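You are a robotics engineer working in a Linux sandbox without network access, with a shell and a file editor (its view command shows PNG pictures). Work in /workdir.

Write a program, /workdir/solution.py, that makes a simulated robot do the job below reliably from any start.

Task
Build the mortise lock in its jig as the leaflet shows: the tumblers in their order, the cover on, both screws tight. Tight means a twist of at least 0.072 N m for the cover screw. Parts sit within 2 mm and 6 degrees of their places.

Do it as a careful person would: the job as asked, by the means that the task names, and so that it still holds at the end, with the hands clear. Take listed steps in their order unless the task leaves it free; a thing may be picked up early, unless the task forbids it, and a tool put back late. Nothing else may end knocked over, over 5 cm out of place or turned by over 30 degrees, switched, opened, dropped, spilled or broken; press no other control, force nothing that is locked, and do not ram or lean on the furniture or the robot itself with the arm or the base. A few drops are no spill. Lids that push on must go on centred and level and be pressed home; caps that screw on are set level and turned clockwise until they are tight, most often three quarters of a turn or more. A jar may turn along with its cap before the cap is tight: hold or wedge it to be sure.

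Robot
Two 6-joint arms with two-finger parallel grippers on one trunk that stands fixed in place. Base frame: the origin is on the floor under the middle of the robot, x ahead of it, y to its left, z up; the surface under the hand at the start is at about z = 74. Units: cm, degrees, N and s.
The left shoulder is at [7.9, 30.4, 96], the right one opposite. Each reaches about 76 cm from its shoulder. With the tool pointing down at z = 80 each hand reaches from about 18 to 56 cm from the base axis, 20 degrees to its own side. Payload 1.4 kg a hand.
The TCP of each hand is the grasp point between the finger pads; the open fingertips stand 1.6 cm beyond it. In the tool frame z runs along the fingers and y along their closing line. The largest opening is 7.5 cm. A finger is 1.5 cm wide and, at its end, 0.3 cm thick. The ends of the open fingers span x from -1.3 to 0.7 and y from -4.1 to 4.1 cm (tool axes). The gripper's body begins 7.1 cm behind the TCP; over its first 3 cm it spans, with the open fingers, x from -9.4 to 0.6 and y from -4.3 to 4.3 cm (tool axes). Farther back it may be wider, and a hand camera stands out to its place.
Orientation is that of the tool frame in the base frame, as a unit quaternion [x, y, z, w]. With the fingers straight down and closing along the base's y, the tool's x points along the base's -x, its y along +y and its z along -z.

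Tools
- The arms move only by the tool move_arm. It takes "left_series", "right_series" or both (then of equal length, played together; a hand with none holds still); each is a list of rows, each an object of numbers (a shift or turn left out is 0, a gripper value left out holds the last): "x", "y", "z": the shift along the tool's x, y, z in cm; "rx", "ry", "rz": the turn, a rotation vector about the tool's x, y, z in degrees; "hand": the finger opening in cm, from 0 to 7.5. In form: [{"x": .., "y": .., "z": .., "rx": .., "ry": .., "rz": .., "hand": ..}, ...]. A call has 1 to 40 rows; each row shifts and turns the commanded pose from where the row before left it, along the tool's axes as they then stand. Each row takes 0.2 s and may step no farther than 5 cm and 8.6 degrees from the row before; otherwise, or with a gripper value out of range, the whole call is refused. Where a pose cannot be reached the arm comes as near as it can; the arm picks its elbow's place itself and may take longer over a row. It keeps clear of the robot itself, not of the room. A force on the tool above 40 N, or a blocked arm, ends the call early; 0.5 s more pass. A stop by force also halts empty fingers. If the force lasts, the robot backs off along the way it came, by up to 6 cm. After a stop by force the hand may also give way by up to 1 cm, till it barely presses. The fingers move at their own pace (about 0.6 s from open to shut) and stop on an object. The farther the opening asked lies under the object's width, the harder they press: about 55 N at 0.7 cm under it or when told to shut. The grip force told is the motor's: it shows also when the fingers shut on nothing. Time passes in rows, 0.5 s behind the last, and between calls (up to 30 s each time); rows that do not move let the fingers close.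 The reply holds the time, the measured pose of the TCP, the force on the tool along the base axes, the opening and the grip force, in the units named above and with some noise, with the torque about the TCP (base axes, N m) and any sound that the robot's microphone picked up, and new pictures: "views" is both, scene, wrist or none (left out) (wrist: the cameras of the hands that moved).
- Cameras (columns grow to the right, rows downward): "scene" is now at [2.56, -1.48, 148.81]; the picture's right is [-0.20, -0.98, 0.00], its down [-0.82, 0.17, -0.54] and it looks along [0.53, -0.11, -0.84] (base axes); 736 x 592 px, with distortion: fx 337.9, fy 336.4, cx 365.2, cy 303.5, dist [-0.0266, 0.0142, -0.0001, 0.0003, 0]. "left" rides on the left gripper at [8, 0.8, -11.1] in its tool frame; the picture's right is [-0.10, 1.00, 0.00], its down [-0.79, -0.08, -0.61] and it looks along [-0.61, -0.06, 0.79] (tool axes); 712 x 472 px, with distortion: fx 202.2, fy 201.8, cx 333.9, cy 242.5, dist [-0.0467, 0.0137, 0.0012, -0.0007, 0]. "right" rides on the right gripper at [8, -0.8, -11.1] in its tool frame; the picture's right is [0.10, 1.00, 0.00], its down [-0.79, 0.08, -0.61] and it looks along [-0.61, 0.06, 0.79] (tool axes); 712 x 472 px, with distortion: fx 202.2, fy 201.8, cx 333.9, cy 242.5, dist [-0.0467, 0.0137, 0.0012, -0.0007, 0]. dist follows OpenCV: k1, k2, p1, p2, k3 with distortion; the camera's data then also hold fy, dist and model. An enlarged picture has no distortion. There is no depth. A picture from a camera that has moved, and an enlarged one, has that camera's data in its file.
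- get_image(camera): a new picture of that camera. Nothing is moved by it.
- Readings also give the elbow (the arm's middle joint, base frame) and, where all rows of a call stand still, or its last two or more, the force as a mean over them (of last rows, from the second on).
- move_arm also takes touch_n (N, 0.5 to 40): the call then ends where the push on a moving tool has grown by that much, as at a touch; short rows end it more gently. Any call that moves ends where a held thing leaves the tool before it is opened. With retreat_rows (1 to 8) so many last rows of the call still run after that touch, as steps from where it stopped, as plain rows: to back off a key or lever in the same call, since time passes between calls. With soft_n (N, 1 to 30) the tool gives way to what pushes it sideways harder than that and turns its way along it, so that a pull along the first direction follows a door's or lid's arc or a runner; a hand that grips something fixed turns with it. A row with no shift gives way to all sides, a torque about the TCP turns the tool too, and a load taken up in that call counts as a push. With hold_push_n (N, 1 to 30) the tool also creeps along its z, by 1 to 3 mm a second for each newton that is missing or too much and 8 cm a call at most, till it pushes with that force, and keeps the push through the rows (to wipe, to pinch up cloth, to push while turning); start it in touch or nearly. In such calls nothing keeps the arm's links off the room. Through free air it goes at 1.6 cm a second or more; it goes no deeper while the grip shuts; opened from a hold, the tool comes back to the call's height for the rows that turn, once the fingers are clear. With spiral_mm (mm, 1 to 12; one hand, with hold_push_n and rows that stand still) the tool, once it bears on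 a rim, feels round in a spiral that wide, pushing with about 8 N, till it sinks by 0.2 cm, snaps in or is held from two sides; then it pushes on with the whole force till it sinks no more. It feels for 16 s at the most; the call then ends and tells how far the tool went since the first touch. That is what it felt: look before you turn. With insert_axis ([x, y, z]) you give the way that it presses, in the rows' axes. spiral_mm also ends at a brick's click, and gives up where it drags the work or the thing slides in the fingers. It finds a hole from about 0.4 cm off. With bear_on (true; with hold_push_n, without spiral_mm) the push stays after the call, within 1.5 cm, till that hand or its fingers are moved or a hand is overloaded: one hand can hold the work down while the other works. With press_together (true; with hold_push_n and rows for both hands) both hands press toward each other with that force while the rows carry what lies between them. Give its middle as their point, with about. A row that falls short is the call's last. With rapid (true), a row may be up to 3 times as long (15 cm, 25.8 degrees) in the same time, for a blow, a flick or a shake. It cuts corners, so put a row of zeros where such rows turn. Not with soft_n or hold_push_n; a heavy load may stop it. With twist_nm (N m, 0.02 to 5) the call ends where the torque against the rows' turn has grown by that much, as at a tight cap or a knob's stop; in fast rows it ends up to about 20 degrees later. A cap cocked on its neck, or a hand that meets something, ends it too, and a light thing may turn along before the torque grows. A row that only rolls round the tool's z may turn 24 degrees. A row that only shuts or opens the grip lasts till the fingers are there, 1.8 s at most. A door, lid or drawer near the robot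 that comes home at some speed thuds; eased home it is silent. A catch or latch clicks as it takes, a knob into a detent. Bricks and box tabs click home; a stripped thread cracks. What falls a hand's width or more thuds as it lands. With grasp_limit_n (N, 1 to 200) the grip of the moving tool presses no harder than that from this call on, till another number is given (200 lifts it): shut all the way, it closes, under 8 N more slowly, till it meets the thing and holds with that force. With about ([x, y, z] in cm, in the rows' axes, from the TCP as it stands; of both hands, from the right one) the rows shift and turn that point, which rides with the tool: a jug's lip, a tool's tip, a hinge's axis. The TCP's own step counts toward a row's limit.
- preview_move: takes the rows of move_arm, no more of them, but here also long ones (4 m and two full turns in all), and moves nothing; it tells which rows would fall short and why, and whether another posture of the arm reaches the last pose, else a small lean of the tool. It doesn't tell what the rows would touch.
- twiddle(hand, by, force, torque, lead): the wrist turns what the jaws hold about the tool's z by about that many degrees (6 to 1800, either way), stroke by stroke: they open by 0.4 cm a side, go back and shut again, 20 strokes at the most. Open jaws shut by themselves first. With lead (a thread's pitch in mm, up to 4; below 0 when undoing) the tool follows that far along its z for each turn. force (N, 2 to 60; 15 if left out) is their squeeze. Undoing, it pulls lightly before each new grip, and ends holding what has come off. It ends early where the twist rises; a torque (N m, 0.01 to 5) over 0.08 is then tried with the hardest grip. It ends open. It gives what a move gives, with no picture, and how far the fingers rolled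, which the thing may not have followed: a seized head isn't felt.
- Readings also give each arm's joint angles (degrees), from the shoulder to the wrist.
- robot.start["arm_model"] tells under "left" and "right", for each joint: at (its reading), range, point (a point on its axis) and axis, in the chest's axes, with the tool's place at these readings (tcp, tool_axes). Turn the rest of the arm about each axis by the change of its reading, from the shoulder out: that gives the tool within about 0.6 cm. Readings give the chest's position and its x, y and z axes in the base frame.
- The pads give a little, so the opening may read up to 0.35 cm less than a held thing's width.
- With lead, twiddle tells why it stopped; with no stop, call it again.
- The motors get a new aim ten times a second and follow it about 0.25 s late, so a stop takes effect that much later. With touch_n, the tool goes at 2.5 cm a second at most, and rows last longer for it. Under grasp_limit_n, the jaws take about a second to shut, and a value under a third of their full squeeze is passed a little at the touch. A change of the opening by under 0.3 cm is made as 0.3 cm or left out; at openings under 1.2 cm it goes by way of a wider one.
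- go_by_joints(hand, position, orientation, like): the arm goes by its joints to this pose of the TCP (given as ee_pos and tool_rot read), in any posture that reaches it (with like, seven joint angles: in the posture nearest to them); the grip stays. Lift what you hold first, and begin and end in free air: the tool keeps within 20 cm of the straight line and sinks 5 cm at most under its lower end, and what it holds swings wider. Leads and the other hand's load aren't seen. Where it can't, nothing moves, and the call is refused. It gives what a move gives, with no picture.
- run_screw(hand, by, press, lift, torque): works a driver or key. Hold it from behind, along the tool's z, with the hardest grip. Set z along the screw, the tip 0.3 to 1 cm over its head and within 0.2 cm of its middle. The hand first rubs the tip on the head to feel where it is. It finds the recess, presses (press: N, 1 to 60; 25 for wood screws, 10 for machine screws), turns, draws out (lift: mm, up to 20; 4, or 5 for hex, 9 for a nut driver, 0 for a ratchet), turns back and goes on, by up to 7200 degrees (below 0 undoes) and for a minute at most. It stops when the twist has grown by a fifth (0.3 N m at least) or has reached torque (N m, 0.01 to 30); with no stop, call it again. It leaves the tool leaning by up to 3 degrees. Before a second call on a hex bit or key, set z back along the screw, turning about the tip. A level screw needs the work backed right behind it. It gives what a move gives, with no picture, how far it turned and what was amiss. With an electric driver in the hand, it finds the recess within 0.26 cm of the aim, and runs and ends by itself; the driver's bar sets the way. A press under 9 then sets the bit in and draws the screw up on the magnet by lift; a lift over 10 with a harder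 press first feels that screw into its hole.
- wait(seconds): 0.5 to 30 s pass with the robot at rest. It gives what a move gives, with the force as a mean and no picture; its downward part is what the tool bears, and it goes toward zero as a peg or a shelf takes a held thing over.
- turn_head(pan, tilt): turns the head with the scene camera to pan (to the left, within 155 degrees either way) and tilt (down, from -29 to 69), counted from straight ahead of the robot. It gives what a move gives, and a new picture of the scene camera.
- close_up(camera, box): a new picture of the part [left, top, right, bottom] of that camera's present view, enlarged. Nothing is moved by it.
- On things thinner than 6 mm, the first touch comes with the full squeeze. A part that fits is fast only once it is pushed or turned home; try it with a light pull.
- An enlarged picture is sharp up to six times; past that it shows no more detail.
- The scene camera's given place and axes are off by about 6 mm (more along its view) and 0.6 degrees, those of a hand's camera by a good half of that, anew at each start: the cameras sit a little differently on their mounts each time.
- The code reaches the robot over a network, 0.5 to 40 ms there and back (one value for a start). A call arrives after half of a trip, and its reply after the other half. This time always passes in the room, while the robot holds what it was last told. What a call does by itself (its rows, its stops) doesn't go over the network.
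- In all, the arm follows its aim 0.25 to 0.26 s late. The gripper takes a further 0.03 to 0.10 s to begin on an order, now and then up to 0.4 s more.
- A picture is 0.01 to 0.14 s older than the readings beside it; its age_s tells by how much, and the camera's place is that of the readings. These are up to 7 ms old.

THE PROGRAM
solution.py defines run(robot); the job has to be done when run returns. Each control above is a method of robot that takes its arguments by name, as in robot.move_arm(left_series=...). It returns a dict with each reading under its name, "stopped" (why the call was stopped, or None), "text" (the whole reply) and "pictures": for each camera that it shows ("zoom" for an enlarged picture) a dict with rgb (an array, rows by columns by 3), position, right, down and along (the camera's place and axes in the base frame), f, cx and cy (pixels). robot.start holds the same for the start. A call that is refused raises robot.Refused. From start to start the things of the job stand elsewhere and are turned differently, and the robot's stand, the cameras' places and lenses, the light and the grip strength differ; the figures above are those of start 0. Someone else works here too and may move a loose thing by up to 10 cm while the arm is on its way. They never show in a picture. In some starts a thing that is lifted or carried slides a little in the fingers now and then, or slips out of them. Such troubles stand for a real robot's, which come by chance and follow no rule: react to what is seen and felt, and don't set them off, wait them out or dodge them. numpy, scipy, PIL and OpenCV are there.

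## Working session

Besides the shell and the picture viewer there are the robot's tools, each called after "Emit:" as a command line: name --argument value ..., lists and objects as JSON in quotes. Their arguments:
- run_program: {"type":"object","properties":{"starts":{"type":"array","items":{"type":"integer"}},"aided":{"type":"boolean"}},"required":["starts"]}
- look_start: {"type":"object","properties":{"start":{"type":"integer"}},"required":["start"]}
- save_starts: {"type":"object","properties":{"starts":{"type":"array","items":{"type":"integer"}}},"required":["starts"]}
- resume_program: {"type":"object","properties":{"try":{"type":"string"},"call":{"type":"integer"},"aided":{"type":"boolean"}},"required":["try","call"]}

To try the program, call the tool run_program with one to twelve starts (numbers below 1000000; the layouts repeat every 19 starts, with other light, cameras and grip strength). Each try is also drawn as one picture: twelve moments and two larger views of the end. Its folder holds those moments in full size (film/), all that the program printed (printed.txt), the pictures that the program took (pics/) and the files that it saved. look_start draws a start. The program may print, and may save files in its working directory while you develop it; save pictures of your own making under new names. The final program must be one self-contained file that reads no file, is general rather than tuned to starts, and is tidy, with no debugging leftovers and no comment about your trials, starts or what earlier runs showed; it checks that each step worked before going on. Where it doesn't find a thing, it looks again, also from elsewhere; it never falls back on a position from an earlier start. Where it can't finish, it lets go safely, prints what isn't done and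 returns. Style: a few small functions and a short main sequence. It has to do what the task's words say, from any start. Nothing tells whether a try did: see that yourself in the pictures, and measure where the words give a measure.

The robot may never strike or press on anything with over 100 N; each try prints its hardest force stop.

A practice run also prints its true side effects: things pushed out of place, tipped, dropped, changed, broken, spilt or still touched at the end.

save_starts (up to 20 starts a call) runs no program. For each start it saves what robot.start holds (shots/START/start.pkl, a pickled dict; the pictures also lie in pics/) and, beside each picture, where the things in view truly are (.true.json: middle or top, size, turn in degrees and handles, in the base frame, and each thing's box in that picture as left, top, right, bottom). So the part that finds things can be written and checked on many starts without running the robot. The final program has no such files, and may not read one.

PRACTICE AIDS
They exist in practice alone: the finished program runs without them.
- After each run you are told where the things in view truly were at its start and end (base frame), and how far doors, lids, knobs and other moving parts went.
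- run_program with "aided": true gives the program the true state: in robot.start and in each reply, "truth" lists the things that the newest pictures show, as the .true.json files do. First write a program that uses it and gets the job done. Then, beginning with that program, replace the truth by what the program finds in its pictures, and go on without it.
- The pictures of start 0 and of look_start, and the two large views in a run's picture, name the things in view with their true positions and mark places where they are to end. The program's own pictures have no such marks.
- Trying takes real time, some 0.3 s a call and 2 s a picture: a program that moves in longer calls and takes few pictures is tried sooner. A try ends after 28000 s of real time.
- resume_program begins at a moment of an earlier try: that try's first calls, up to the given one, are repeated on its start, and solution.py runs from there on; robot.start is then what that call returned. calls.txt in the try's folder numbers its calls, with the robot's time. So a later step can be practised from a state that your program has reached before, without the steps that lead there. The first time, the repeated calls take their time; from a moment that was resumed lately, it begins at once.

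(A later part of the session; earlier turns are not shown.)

```bash
cd /workdir/dev; cat v_geom.py; cat x_log.py x_log2.py
```

```text
from functools import cached_property
from itertools import product

import cv2
import numpy as np
from numpy.linalg import inv
from scipy.optimize import least_squares
from scipy.spatial import ConvexHull
from scipy.spatial.transform import Rotation


# ---------------------------------------------------------------- poses (4 x 4 matrices, cm and degrees)

def shift(x=0.0, y=0.0, z=0.0):
    T = np.eye(4)
    T[:3, 3] = x, y, z
    return T


def turn(x=0.0, y=0.0, z=0.0):
    T = np.eye(4)
    T[:3, :3] = cv2.Rodrigues(np.radians([x, y, z]).astype(float))[0]
    return T


def apply(T, points):
    return np.asarray(points, float) @ T[:3, :3].T + T[:3, 3]


def carry(T, balls):
    """Balls (x, y, z, radius) under each of a stack of poses."""
    points = balls[..., :3] @ T[..., :3, :3].swapaxes(-1, -2) + T[..., None, :3, 3]
    return np.concatenate([points, np.broadcast_to(balls[..., 3:4], (*points.shape[:-1], 1))], -1)


def rotvec(T):
    return Rotation.from_matrix(T[..., :3, :3]).as_rotvec(degrees=True)


def standing_on(base):
    """A turn that makes this direction point down."""
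    return turn(y=np.degrees(np.arccos(-base[2].clip(-1, 1)))) @ turn(z=-np.degrees(np.arctan2(base[1], base[0])))


def as_pose(six):
    return shift(*six[:3]) @ turn(*six[3:])


def as_six(T):
    return np.concatenate([T[..., :3, 3], rotvec(T)], -1)


def yaw_of(T):
    return np.degrees(np.arctan2(T[1, 0] - T[0, 1], T[0, 0] + T[1, 1]))


def wrap(angle):
    return (angle + 180) % 360 - 180


def norm(v):
    return float(np.linalg.norm(v))


# ---------------------------------------------------------------- shapes made of convex pieces

def box(x0, x1, y0, y1, z0, z1):
    return np.array([(x, y, z) for x in (x0, x1) for y in (y0, y1) for z in (z0, z1)], float)


def lathe(x, y, *rings, sides=24):
    """Upright round body through rings given as (radius, z)."""
    a = np.arange(sides) * 2 * np.pi / sides
    return np.vstack([np.c_[x + r * np.cos(a), y + r * np.sin(a), np.full(sides, z)] for r, z in rings])


def disc(x, y, r, z0, z1, sides=24):
    return lathe(x, y, (r, z0), (r, z1), sides=sides)


def rod(*rings, sides=16):
    """Round body along x through rings given as (radius, x)."""
    return lathe(0, 0, *rings, sides=sides)[:, [2, 0, 1]]


def plate(outline, z0, z1):
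    return np.array([(x, y, z) for x, y in outline for z in (z0, z1)], float)


def hull(points):
    """Face planes of a convex piece, and its edges with the normals to either side."""
    h = ConvexHull(points)
    ends, normals = [], []
    for i, (corners, others) in enumerate(zip(h.simplices, h.neighbors)):
        for k, j in enumerate(others):
            if i < j and h.equations[i, :3] @ h.equations[j, :3] < 0.9999:
                ends.append(np.delete(corners, k))
                normals.append((h.equations[i, :3], h.equations[j, :3]))
    return np.unique(h.equations.round(6), axis=0), np.array(ends), np.array(normals)


def ray_span(planes, points, eye):
    """The stretch of each sight line, from the point (0) to the eye (1), that lies inside a convex piece."""
    height = points @ planes[:, :3].T + planes[:, 3]
    slope = planes[:, :3] @ eye + planes[:, 3] - height
    t = -height / np.where(np.abs(slope) < 1e-9, 1e-9, slope)
    return np.where(slope < 0, t, 0).max(1).clip(0), np.where(slope >= 0, t, 1).min(1).clip(None, 1)


class Shape:
    """A rigid thing. Each piece is a cloud of corner points, or a tuple of such a cloud and the holes in it.

    colours names each piece's colour; the last name also goes for the remaining pieces.
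    """

    def __init__(self, *pieces, colours='grey'):
        self.colours = (colours.split() + colours.split()[-1:] * len(pieces))[:len(pieces)]
        self.pieces, self.clouds = [], []
        corners, ends, normals, hollow = [], [], [], []
        for piece in pieces:
            clouds = piece if isinstance(piece, tuple) else (piece,)
            self.clouds.append(clouds)
            self.pieces.append([])
            for k, cloud in enumerate(clouds):
                planes, e, n = hull(cloud)
                self.pieces[-1].append(planes)
                ends.append(e + sum(map(len, corners)))
                normals.append(n)
                hollow += [k > 0] * len(e)
                corners.append(cloud)
        self.corners, self.ends, self.normals = np.vstack(corners), np.vstack(ends), np.vstack(normals)
        self.hollow = np.array(hollow)
        self.crease = (self.normals[:, 0] * self.normals[:, 1]).sum(1) < 0.85
        self.points = np.insert(self.corners, 3, 0, 1)  # the corners as balls without size
        self.middle = (self.corners.min(0) + self.corners.max(0)) / 2
        self.radius = np.linalg.norm(self.corners - self.middle, axis=1).max()

    @cached_property
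    def bases(self):
        """The directions that may point down when the shape has come to rest: its -z, then those after a tumble."""
        solids, faces = [clouds[0] for clouds in self.clouds], hull(self.corners)[0]
        centre = np.average([cloud.mean(0) for cloud in solids], 0, [ConvexHull(cloud).volume for cloud in solids])
        heights = -(faces[:, :3] @ centre + faces[:, 3])
        stable = ((centre + heights[:, None] * faces[:, :3]) @ faces[:, :3].T + faces[:, 3]).max(1) < 0.002
        bases = [(0, 0, -1)]
        for k in np.argsort(heights):
            if stable[k] and heights[k] < 2.6 * heights.min() and (np.array(bases) @ faces[k, :3]).max() < 0.8:
                bases.append(faces[k, :3])
        return np.array(bases, float)

    def hides(self, points, eye, slack=0.03):
        """Which points (in the shape's frame) the shape hides from the eye; the eye's own housing does not count."""
        hidden = np.zeros(len(points), bool)
        sight = eye - points
        reach = np.linalg.norm(sight, axis=1)
        sight /= reach[:, None]
        for (body, *holes), (cloud, *_) in zip(self.pieces, self.clouds):
            middle = cloud.mean(0)
            near = np.linalg.norm(np.cross(middle - points, sight), axis=1) < np.linalg.norm(cloud - middle, axis=1).max()
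            i = np.flatnonzero(near & ~hidden)
            if len(i):
                a, b = ray_span(body, points[i], eye)
                inside = (b - a).clip(0) * (b < 1)
                for hole in holes:
                    c, d = ray_span(hole, points[i], eye)
                    inside -= (np.minimum(b, d) - np.maximum(a, c)).clip(0)
                hidden[i] = (inside * reach[i] > 0.001) & (b * reach[i] > slack)
        return hidden

    def gaps(self, points, reach):
        """At least how far points (in the shape's frame) are from the shape, up to reach; negative inside it."""
        gap = np.full(len(points), float(reach))
        near = np.flatnonzero(np.linalg.norm(points - self.middle, axis=1) < self.radius + reach)
        for (planes, *_), (cloud, *_) in zip(self.pieces, self.clouds):
            i = near[((points[near] > cloud.min(0) - reach) & (points[near] < cloud.max(0) + reach)).all(1)]
            gap[i] = np.minimum(gap[i], (points[i] @ planes[:, :3].T + planes[:, 3]).max(1))
        return gap

    def samples(self, eye, spacing):
        """Places on the edges that face the eye: corner numbers and the fraction between them."""
        a, b = self.corners[self.ends[:, 0]], self.corners[self.ends[:, 1]]
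        facing = np.einsum('ekj,ej->ek', self.normals, eye - a) > 0
        shown = np.where(self.hollow, self.crease, (facing[:, 0] != facing[:, 1]) | self.crease & facing[:, 0])
        total = np.r_[0, np.cumsum(np.linalg.norm(b - a, axis=1) * shown)]
        along = np.arange(spacing / 2, total[-1], spacing)
        e = np.searchsorted(total, along) - 1
        return self.ends[e], ((along - total[e]) / (total[e + 1] - total[e]))[:, None]

    def edges(self, eye, spacing):
        """Visible edge points and their directions."""
        ends, t = self.samples(eye, spacing)
        a, b = self.corners[ends[:, 0]], self.corners[ends[:, 1]]
        points = a + t * (b - a)
        seen = ~self.hides(points, eye)
        return points[seen], ((b - a) / np.linalg.norm(b - a, axis=1)[:, None])[seen]


def clearance(items, balls, reach=3.0):
    """For each set of balls (x, y, z, radius), its least gap to the placed shapes, up to reach."""
    flat = balls.reshape(-1, 4)
    gap = np.full(len(flat), reach)
    for (shape, T), chosen in product(items, (flat[:, 3] < 0.5, flat[:, 3] >= 0.5)):
        radii = flat[chosen, 3]
        gap[chosen] = np.minimum(gap[chosen], shape.gaps(apply(inv(T), flat[chosen, :3]), reach + radii.max(initial=0)) - radii)
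    return gap.reshape(balls.shape[:-1]).min(-1)


# ---------------------------------------------------------------- pictures and edge fitting

# log(red / green) and log(blue / green) of the colours on the bench
HUES = dict(mat=(-0.49, -0.25), blue=(-0.4, 0.47), grey=(0, 0), green=(-1.0, -0.62), red=(0.9, -0.1), gold=(0.15, -0.6))


class View:
    """An undistorted picture with its camera's pose."""

    def __init__(self, picture, pose=None):
        self.rgb = np.ascontiguousarray(picture['rgb'])
        self.f, self.centre = picture['f'], np.array([picture['cx'], picture['cy']])
        self.size = np.array(self.rgb.shape[1::-1])
        self.pose = camera_pose(picture) if pose is None else pose

    @cached_property
    def smooth(self):
        return cv2.GaussianBlur(np.sqrt(self.rgb.astype(np.float32) + 12) * 16, (0, 0), 0.9)

    @cached_property
    def colours(self):
        """A mask for each colour's name. Glare passes for gold too, and grey takes in all from black to white."""
        rgb = cv2.GaussianBlur(self.rgb, (0, 0), 0.8)
        log, light = np.log(rgb + np.float32(8)), rgb.max(2)
        u, v = log[..., 0] - log[..., 1], log[..., 2] - log[..., 1]
        nearest = np.argmin([(u - a) ** 2 + (v - b) ** 2 for a, b in HUES.values()], 0)
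        masks = {name: nearest == k for k, name in enumerate(HUES)}
        grey = masks['grey'] | (light < 28) & (nearest < 2)
        return dict(masks, grey=grey, black=grey & (light < 85), dark=grey & (light < 150), steel=grey & (light > 70),
                    white=grey & (light > 130), gold=masks['gold'] | grey & (light > 200) & (v < -0.12), ground=nearest < 2)

    def pixels(self, points):
        v = apply(inv(self.pose), points)
        return v[..., :2] / np.maximum(v[..., 2:], 0.1) * self.f + self.centre

    def sight(self, pixels):
        flat = (np.asarray(pixels, float) - self.centre) / self.f
        return np.concatenate([flat, np.ones_like(flat[..., :1])], -1) @ self.pose[:3, :3].T

    def on_level(self, pixels, z):
        ray = self.sight(pixels)
        return self.pose[:3, 3] + ray * (z - self.pose[2, 3]) / ray[..., 2:]

    def holds(self, pixels, margin=3):
        return ((pixels > margin) & (pixels < self.size - 1 - margin)).all(-1)

    def scale(self, point):
        """Pixels per cm at a point."""
        return self.f / max(apply(inv(self.pose), point)[2], 1.0)

    def steps(self, pixels, normals, reach):
        """Strength of the colour step at each whole offset along the normals."""
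        offsets = np.arange(-reach - 1, reach + 2)
        line = pixels[:, None] + offsets[None, :, None] * normals[:, None]
        across = normals[:, None, ::-1] * [1, -1]
        profile = sum(cv2.remap(self.smooth, (line + k * across).astype(np.float32), None, cv2.INTER_LINEAR,
                                borderMode=cv2.BORDER_REPLICATE) for k in (-2, 0, 2)) / 3
        return np.linalg.norm(profile[:, 2:] - profile[:, :-2], axis=2) / 2


def camera_pose(picture):
    T = shift(*picture['position'])
    T[:3, :3] = Rotation.from_matrix(np.c_[picture['right'], picture['down'], picture['along']]).as_matrix()
    return T


def image_normals(view, points, directions):
    pixels = view.pixels(points)
    tangent = view.pixels(points + 0.01 * directions) - pixels
    return pixels, tangent[:, ::-1] * [1, -1] / (np.linalg.norm(tangent, axis=1)[:, None] + 1e-9)


def edge_candidates(view, pixels, normals, reach, keep=5):
    """Offsets and strengths of the clearest picture edges across each model edge point."""
    step = view.steps(pixels, normals, reach)
    left, mid, right = step[:, :-2], step[:, 1:-1], step[:, 2:]
    offset = np.arange(1 - reach, reach) + (0.5 * (right - left) / np.maximum(2 * mid - left - right, 1e-6)).clip(-1, 1)
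    strength = ((mid >= left) & (mid > right)) * mid ** 2 / (mid ** 2 + 25) * mid ** 0.25 / 2
    best = np.argsort(-strength, axis=1)[:, :keep]
    return np.take_along_axis(offset, best, 1), np.take_along_axis(strength, best, 1)


def visible_edges(view, items, blockers=(), spacing=5):
    """Edge points and directions (base frame) of placed shapes that the view shows past the blockers."""
    eye, points, directions = view.pose[:3, 3], [], []
    for shape, T in items:
        P, D = shape.edges(apply(inv(T), eye), spacing / view.scale(apply(T, shape.middle)))
        P, D = apply(T, P), D @ T[:3, :3].T
        seen = view.holds(view.pixels(P))
        for other, U in [*items, *blockers]:
            if other is not shape or U is not T:
                seen[seen] = ~other.hides(apply(inv(U), P[seen]), apply(inv(U), eye))
        points.append(P[seen])
        directions.append(D[seen])
    return np.vstack(points), np.vstack(directions)


def moved(M, items):
    return [(shape, M @ T) for shape, T in items]


def edge_field(view, shrink):
    """Direction of the picture's edges, as doubled angles weighted by a saturating strength."""
    small = cv2.resize(view.smooth, None, fx=1 / shrink, fy=1 / shrink, interpolation=cv2.INTER_AREA)
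    gx, gy = cv2.Sobel(small, -1, 1, 0) / 8, cv2.Sobel(small, -1, 0, 1) / 8
    xx, yy, xy = (gx * gx).sum(2), (gy * gy).sum(2), (gx * gy).sum(2)
    return cv2.GaussianBlur(np.dstack([xx - yy, 2 * xy]) / (xx + yy + 30)[..., None], (0, 0), 0.8)


def slide_match(field, shrink, pixels, normals, reach):
    """The best shift (pixels) of edge points over an edge field, and how well they then agree."""
    spots = np.round((pixels + 0.5) / shrink - 0.5).astype(int)
    low, r = spots.min(0), int(reach / shrink) + 1
    width, height = spots.max(0) - low + 1
    stamp = np.zeros((height, width, 2), np.float32)
    np.add.at(stamp, (spots[:, 1] - low[1], spots[:, 0] - low[0]),
              np.c_[normals[:, 0] ** 2 - normals[:, 1] ** 2, 2 * normals[:, 0] * normals[:, 1]])
    area = cv2.warpAffine(field, np.array([[1.0, 0, r - low[0]], [0, 1, r - low[1]]]), (width + 2 * r, height + 2 * r),
                          flags=cv2.INTER_NEAREST)
    _, best, _, at = cv2.minMaxLoc(cv2.matchTemplate(area, stamp, cv2.TM_CCORR))
    return (np.array(at) - r) * shrink, best / len(pixels)


def search(view, items, reach, blockers=(), rolls=(0,), zooms=(1,)):
    """A rigid shift (base frame) that lays placed shapes onto the picture, within reach cm across the view."""
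    P, D = visible_edges(view, items, blockers, 4)
    if len(P) < 12:
        return np.eye(4)
    middle, eye = P.mean(0), view.pose[:3, 3]
    scale, sight = view.scale(middle), (middle - eye) / norm(middle - eye)
    shrink = int(np.clip(round(scale / 22), 2, 4))
    field, best = edge_field(view, shrink), (-1, None)
    for roll in rolls:
        for zoom in zooms:
            M = shift(*(eye + (middle - eye) / zoom)) @ turn(*(sight * roll)) @ shift(*-middle)
            offset, score = slide_match(field, shrink, *image_normals(view, apply(M, P), D @ M[:3, :3].T), reach * scale)
            best = max(best, (score, shift(*view.pose[:3, :2] @ offset / scale / zoom) @ M), key=lambda b: b[0])
    return best[1]


def fit(views, items, frame, slack, spread=4.0, blockers=(), expected=None):
    """Move placed shapes as one until their edges lie on the pictures' edges, starting about spread pixels off.

    slack is how far (three shifts, three turns, along the axes of frame) they may be from where they are
    expected. Returns the move (base frame) and how well their edges are found (0 to 1).
    """
    M, stiffness = np.eye(4), np.diag(1 / np.square(slack))
    expected = frame if expected is None else expected
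    for wide, narrow in (spread, spread / 2), (spread / 2, 1.2), (1.5, 1.0):
        F, J, offset, strength = M @ frame, [], [], []
        for view in views:
            P, D = visible_edges(view, moved(M, items), blockers)
            if len(P):
                pixels, normals = image_normals(view, P, D)
                G = np.stack([((view.pixels(P + axis * 1e-3) - pixels) * normals).sum(1) * 1e3 for axis in F[:3, :3].T], 1)
                J.append(np.c_[G, np.radians(np.cross(apply(inv(F), P), G))])
                o, s = edge_candidates(view, pixels, normals, int(2.5 * wide + 3))
                offset.append(o)
                strength.append(s)
        if sum(map(len, J)) < 12:
            return M, 0.0
        J, offset, strength, x = np.vstack(J), np.vstack(offset), np.vstack(strength), np.zeros(6)
        pull = stiffness @ as_six(inv(expected) @ F)
        for sigma in np.geomspace(wide, narrow, 14):
            like = strength * np.exp(-0.5 * ((offset - (J @ x)[:, None]) / sigma) ** 2)
            total = like.sum(1)
            w = total / (total + 0.35) / (1 + sigma) ** 2
            A = J.T @ (J * w[:, None]) + stiffness
            x = np.linalg.solve(A, J.T @ (w * (like * offset).sum(1) / (total + 1e-9)) - pull)
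        M = F @ as_pose(x) @ inv(frame)
    return M, float(np.mean(total / (total + 0.1)))


def locate(views, items, frame, slack, blockers, reach, turns=(np.eye(4),), spread=5, **scope):
    """Like fit, but tried also from the best matches within reach cm, for each of some turns about the frame's origin."""
    turns = [shift(*frame[:3, 3]) @ rotation @ shift(*-frame[:3, 3]) for rotation in turns]
    starts = [search(views[0], moved(M, items), reach, blockers, **scope) @ M for M in turns]
    if norm((starts[0] @ frame - frame)[:3, 3]) * views[0].scale(frame[:3, 3]) > spread:
        starts.insert(0, np.eye(4))
    if len(views) > 1:
        sight = (frame - views[0].pose)[:3, 3]
        starts += [shift(*sight * depth / norm(sight)) @ starts[-1] for depth in (-reach, reach)]
    fits = [fit(views, moved(M, items), M @ frame, slack, spread, blockers, frame) for M in starts]
    k = np.argmax([quality + 0.02 * (k == 0) for k, (_, quality) in enumerate(fits)])
    return fits[k][0] @ starts[k], fits[k][1]


import sys,pickle,time,builtins,traceback
np.set_printoptions(suppress=True,linewidth=200,precision=2)
LOG=[]; CELL=[None]; T0=time.time()
def keep(v,tag,**k):
    LOG.append(dict(tag=tag,f=v.f,centre=v.centre,pose=v.pose,**k)); v.tag=tag
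    cv2.imwrite('p_%s.jpg'%tag,v.rgb[...,::-1],[cv2.IMWRITE_JPEG_QUALITY,97])
    return v
def snap():
    c=CELL[0]
    return dict(lock=c.lock,leaflet=c.leaflet,rack=c.rack,rests=[s.corners for s,_ in c.rests],parts=[(p.pose,p.done) for p in c.parts+[c.driver]],
        arms=[dict(q=a.q,command=a.command,width=a.width,errors=a.errors,eye=a.eye,fixes=list(a.fixes),load=[([p.shape for p in c.parts+[c.driver]].index(s),h) for s,h in a.load]) for a in c.arms],calls=NCALL[0])
def restore(c,s,move=True):
    c.lock,c.leaflet,c.rack=s['lock'],s['leaflet'],s['rack']; c.rests=[(Shape(x),np.eye(4)) for x in s['rests']]
    if c.rack is not None: c.driver.pose=c.rack@c.driver.seat
    for p,(T,d) in zip(c.parts+[c.driver],s['parts']): p.pose,p.done=T,d
    for a,d in zip(c.arms,s['arms']):
        a.q,a.command,a.width,a.errors,a.eye,a.fixes=d['q'],d['command'],d['width'],d['errors'],d['eye'],d['fixes']; a.load=[((c.parts+[c.driver])[i].shape,h) for i,h in d['load']]
    if c.arms[0].fixes: c.stand=shift(*np.mean([(inv(undo)-a.chain.pose(q))[:3,3] for a in c.arms for q,undo in a.fixes],0))
NCALL=[0]
class Counting:
    def __init__(s,r): s.r=r; s.start=r.start; s.Refused=r.Refused
    def __getattr__(s,n):
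        f=getattr(s.r,n)
        def g(*a,**k):
            NCALL[0]+=1; out=f(*a,**k)
            if out.get('stopped'): say('  STOPPED',n,out['stopped'])
            return out
        return g
def trace(): return ' < '.join('%s:%d'%(f.name,f.lineno) for f in traceback.extract_tb(sys.exc_info()[2])[::-1] if f.name!='g')+' '+repr(sys.exc_info()[1])
def save():
    pickle.dump(LOG,open('log.pkl','wb'))
OUT=open('log.txt','w')
def say(*a): builtins.print('[%d %.0fs]'%(NCALL[0],time.time()-T0),*a,file=OUT,flush=True)
_look=Arm.look
def look(self,point,radius):
    return keep(_look(self,point,radius),'%04d%s'%(NCALL[0],self.side[0]),state=snap(),point=point,radius=radius)
Arm.look=look
_survey=survey
def survey(robot): return keep(_survey(robot),'%04dtop'%NCALL[0],state=snap())
_init=Cell.__init__
def init(self,robot):
    _init(self,Counting(robot)); CELL[0]=self
    pickle.dump(dict(robot.start,pictures={k:dict(p,rgb=np.zeros(p['rgb'].shape[:2]+(0,))) for k,p in robot.start['pictures'].items()}),open('start.pkl','wb'))
Cell.__init__=init
_vol=view_of_lock
def view_of_lock(cell,arm,point,radius,*a,**k):
    before=arm.tool()@arm.eye; v,q=_vol(cell,arm,point,radius,*a,**k)
    say('lock',v.tag,'q %.2f'%q,as_six(shift(*-np.array(point))@v.pose@inv(before)@shift(*point))); LOG[-1]['anchored']=v.pose
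    return v,q
_ff=find_fingers
def find_fingers(arm):
    e=arm.eye; _ff(arm); say('eye',as_six(arm.eye@inv(e)))


def traced(name,show):
    f=globals()[name]
    def g(*a,**k):
        t=time.time(); out=f(*a,**k)
        try: say(name,*show(out,*a,**k))
        except Exception as e: say(name,'??',repr(e))
        return out
    globals()[name]=g
def tilt_of(T): return np.degrees(np.arccos(np.clip(abs(T[2,2]),0,1)))
def gdesc(T):
    h=np.degrees(np.arctan2(-T[0,1],T[1,1])); return 'h%.0f t%.0f'%(h,np.degrees(np.arcsin(T[0,2]*np.cos(np.radians(h))+T[1,2]*np.sin(np.radians(h)))))
traced('choose_move',lambda o,c,p,*a,**k:[p.name,None] if o is None else [p.name,o[0].side,'w',o[2],'pick',gdesc(p.pose@o[1]),'place',gdesc(o[3]@o[1]),'e%.0f'%o[0].joints_for(o[3]@o[1])[2]])
def fitted(v,s,T):
    if s is RACK: return 'rack'
    for e in LOG[-4:]:
        if e['tag'] in [x.tag for x in v]: e['fitted']=[([p.shape for p in CELL[0].parts+[CELL[0].driver]].index(SCREW if s is SCREW_GLINT else s),T)]
    return ','.join(x.tag for x in v)
traced('refine',lambda o,v,s,T,*a,**k:[fitted(v,s,o[0]),'q %.2f'%o[1],as_six(shift(*-apply(T,s.middle))@o[0]@inv(T)@shift(*apply(T,s.middle)))])
traced('spot',lambda o,c,a,p,*r:[p.name,o,*([p.middle,'yaw %.0f'%yaw_of(p.pose),'down',-p.pose[2,:3]] if o else [])])
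traced('seated',lambda o,p,T,s,*a:[o,len(a)>2 and 'c' or '',as_six(shift(*-apply(s,p.shape.middle))@T@inv(s)@shift(*apply(s,p.shape.middle)))])
traced('post_observer',lambda o,c,a,q,m,*e:[gdesc(a.other.tool()),((a.other.tool()@a.other.eye)[:3,3]-m.mean(0)).round(),'own',((a.tool(q)@a.eye)[:3,3]-m.mean(0)).round()])
_settle=Arm.settle
def settle(self,T,*a,**k):
    seq=[]; f=self.follow
    def g(path,*b,**kk):
        r=f(path,*b,**kk); seq.append(','.join('%.0f'%x for x in ((self.tool()-T)@self.tip)[:3,3]*100)); return r
    self.follow=g
    try: r=_settle(self,T,*a,**k)
    finally: del self.follow
    say('  settle',' '.join(seq)); return r
Arm.settle=settle
_grip=Arm.grip
def grip(self,w,*a,**k):
    _grip(self,w,*a,**k); say('  grip',round(w,2),self.width,self.reply[self.side+'_gripper_force'])
Arm.grip=grip
def mark(tag): LOG.append(dict(tag=tag,state=snap())); say('=====',tag); save()
def resumed(robot,n,tag,start='*'):
    import glob
    cell=Cell.__new__(Cell); d=glob.glob('/workdir/runs/%03d_start%s'%(n,start))[0]
    class R: start=pickle.load(open(d+'/start.pkl','rb'))
    _init(cell,R); CELL[0]=cell; cell.robot=Counting(robot); pickle.dump(R.start,open('start.pkl','wb'))
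    L={e['tag']:e for e in pickle.load(open(d+'/log.pkl','rb'))}; restore(cell,L[tag]['state']); NCALL[0]=L[tag]['state']['calls']
    for a in cell.arms: a.robot=cell.robot
    e=[e for t,e in L.items() if t.endswith('top')][-1]
    cell.top=keep(View(dict(rgb=cv2.imread(d+'/p_%s.jpg'%e['tag'])[...,::-1],f=e['f'],cx=e['centre'][0],cy=e['centre'][1]),e['pose']),e['tag'],state=snap())
    return cell
```

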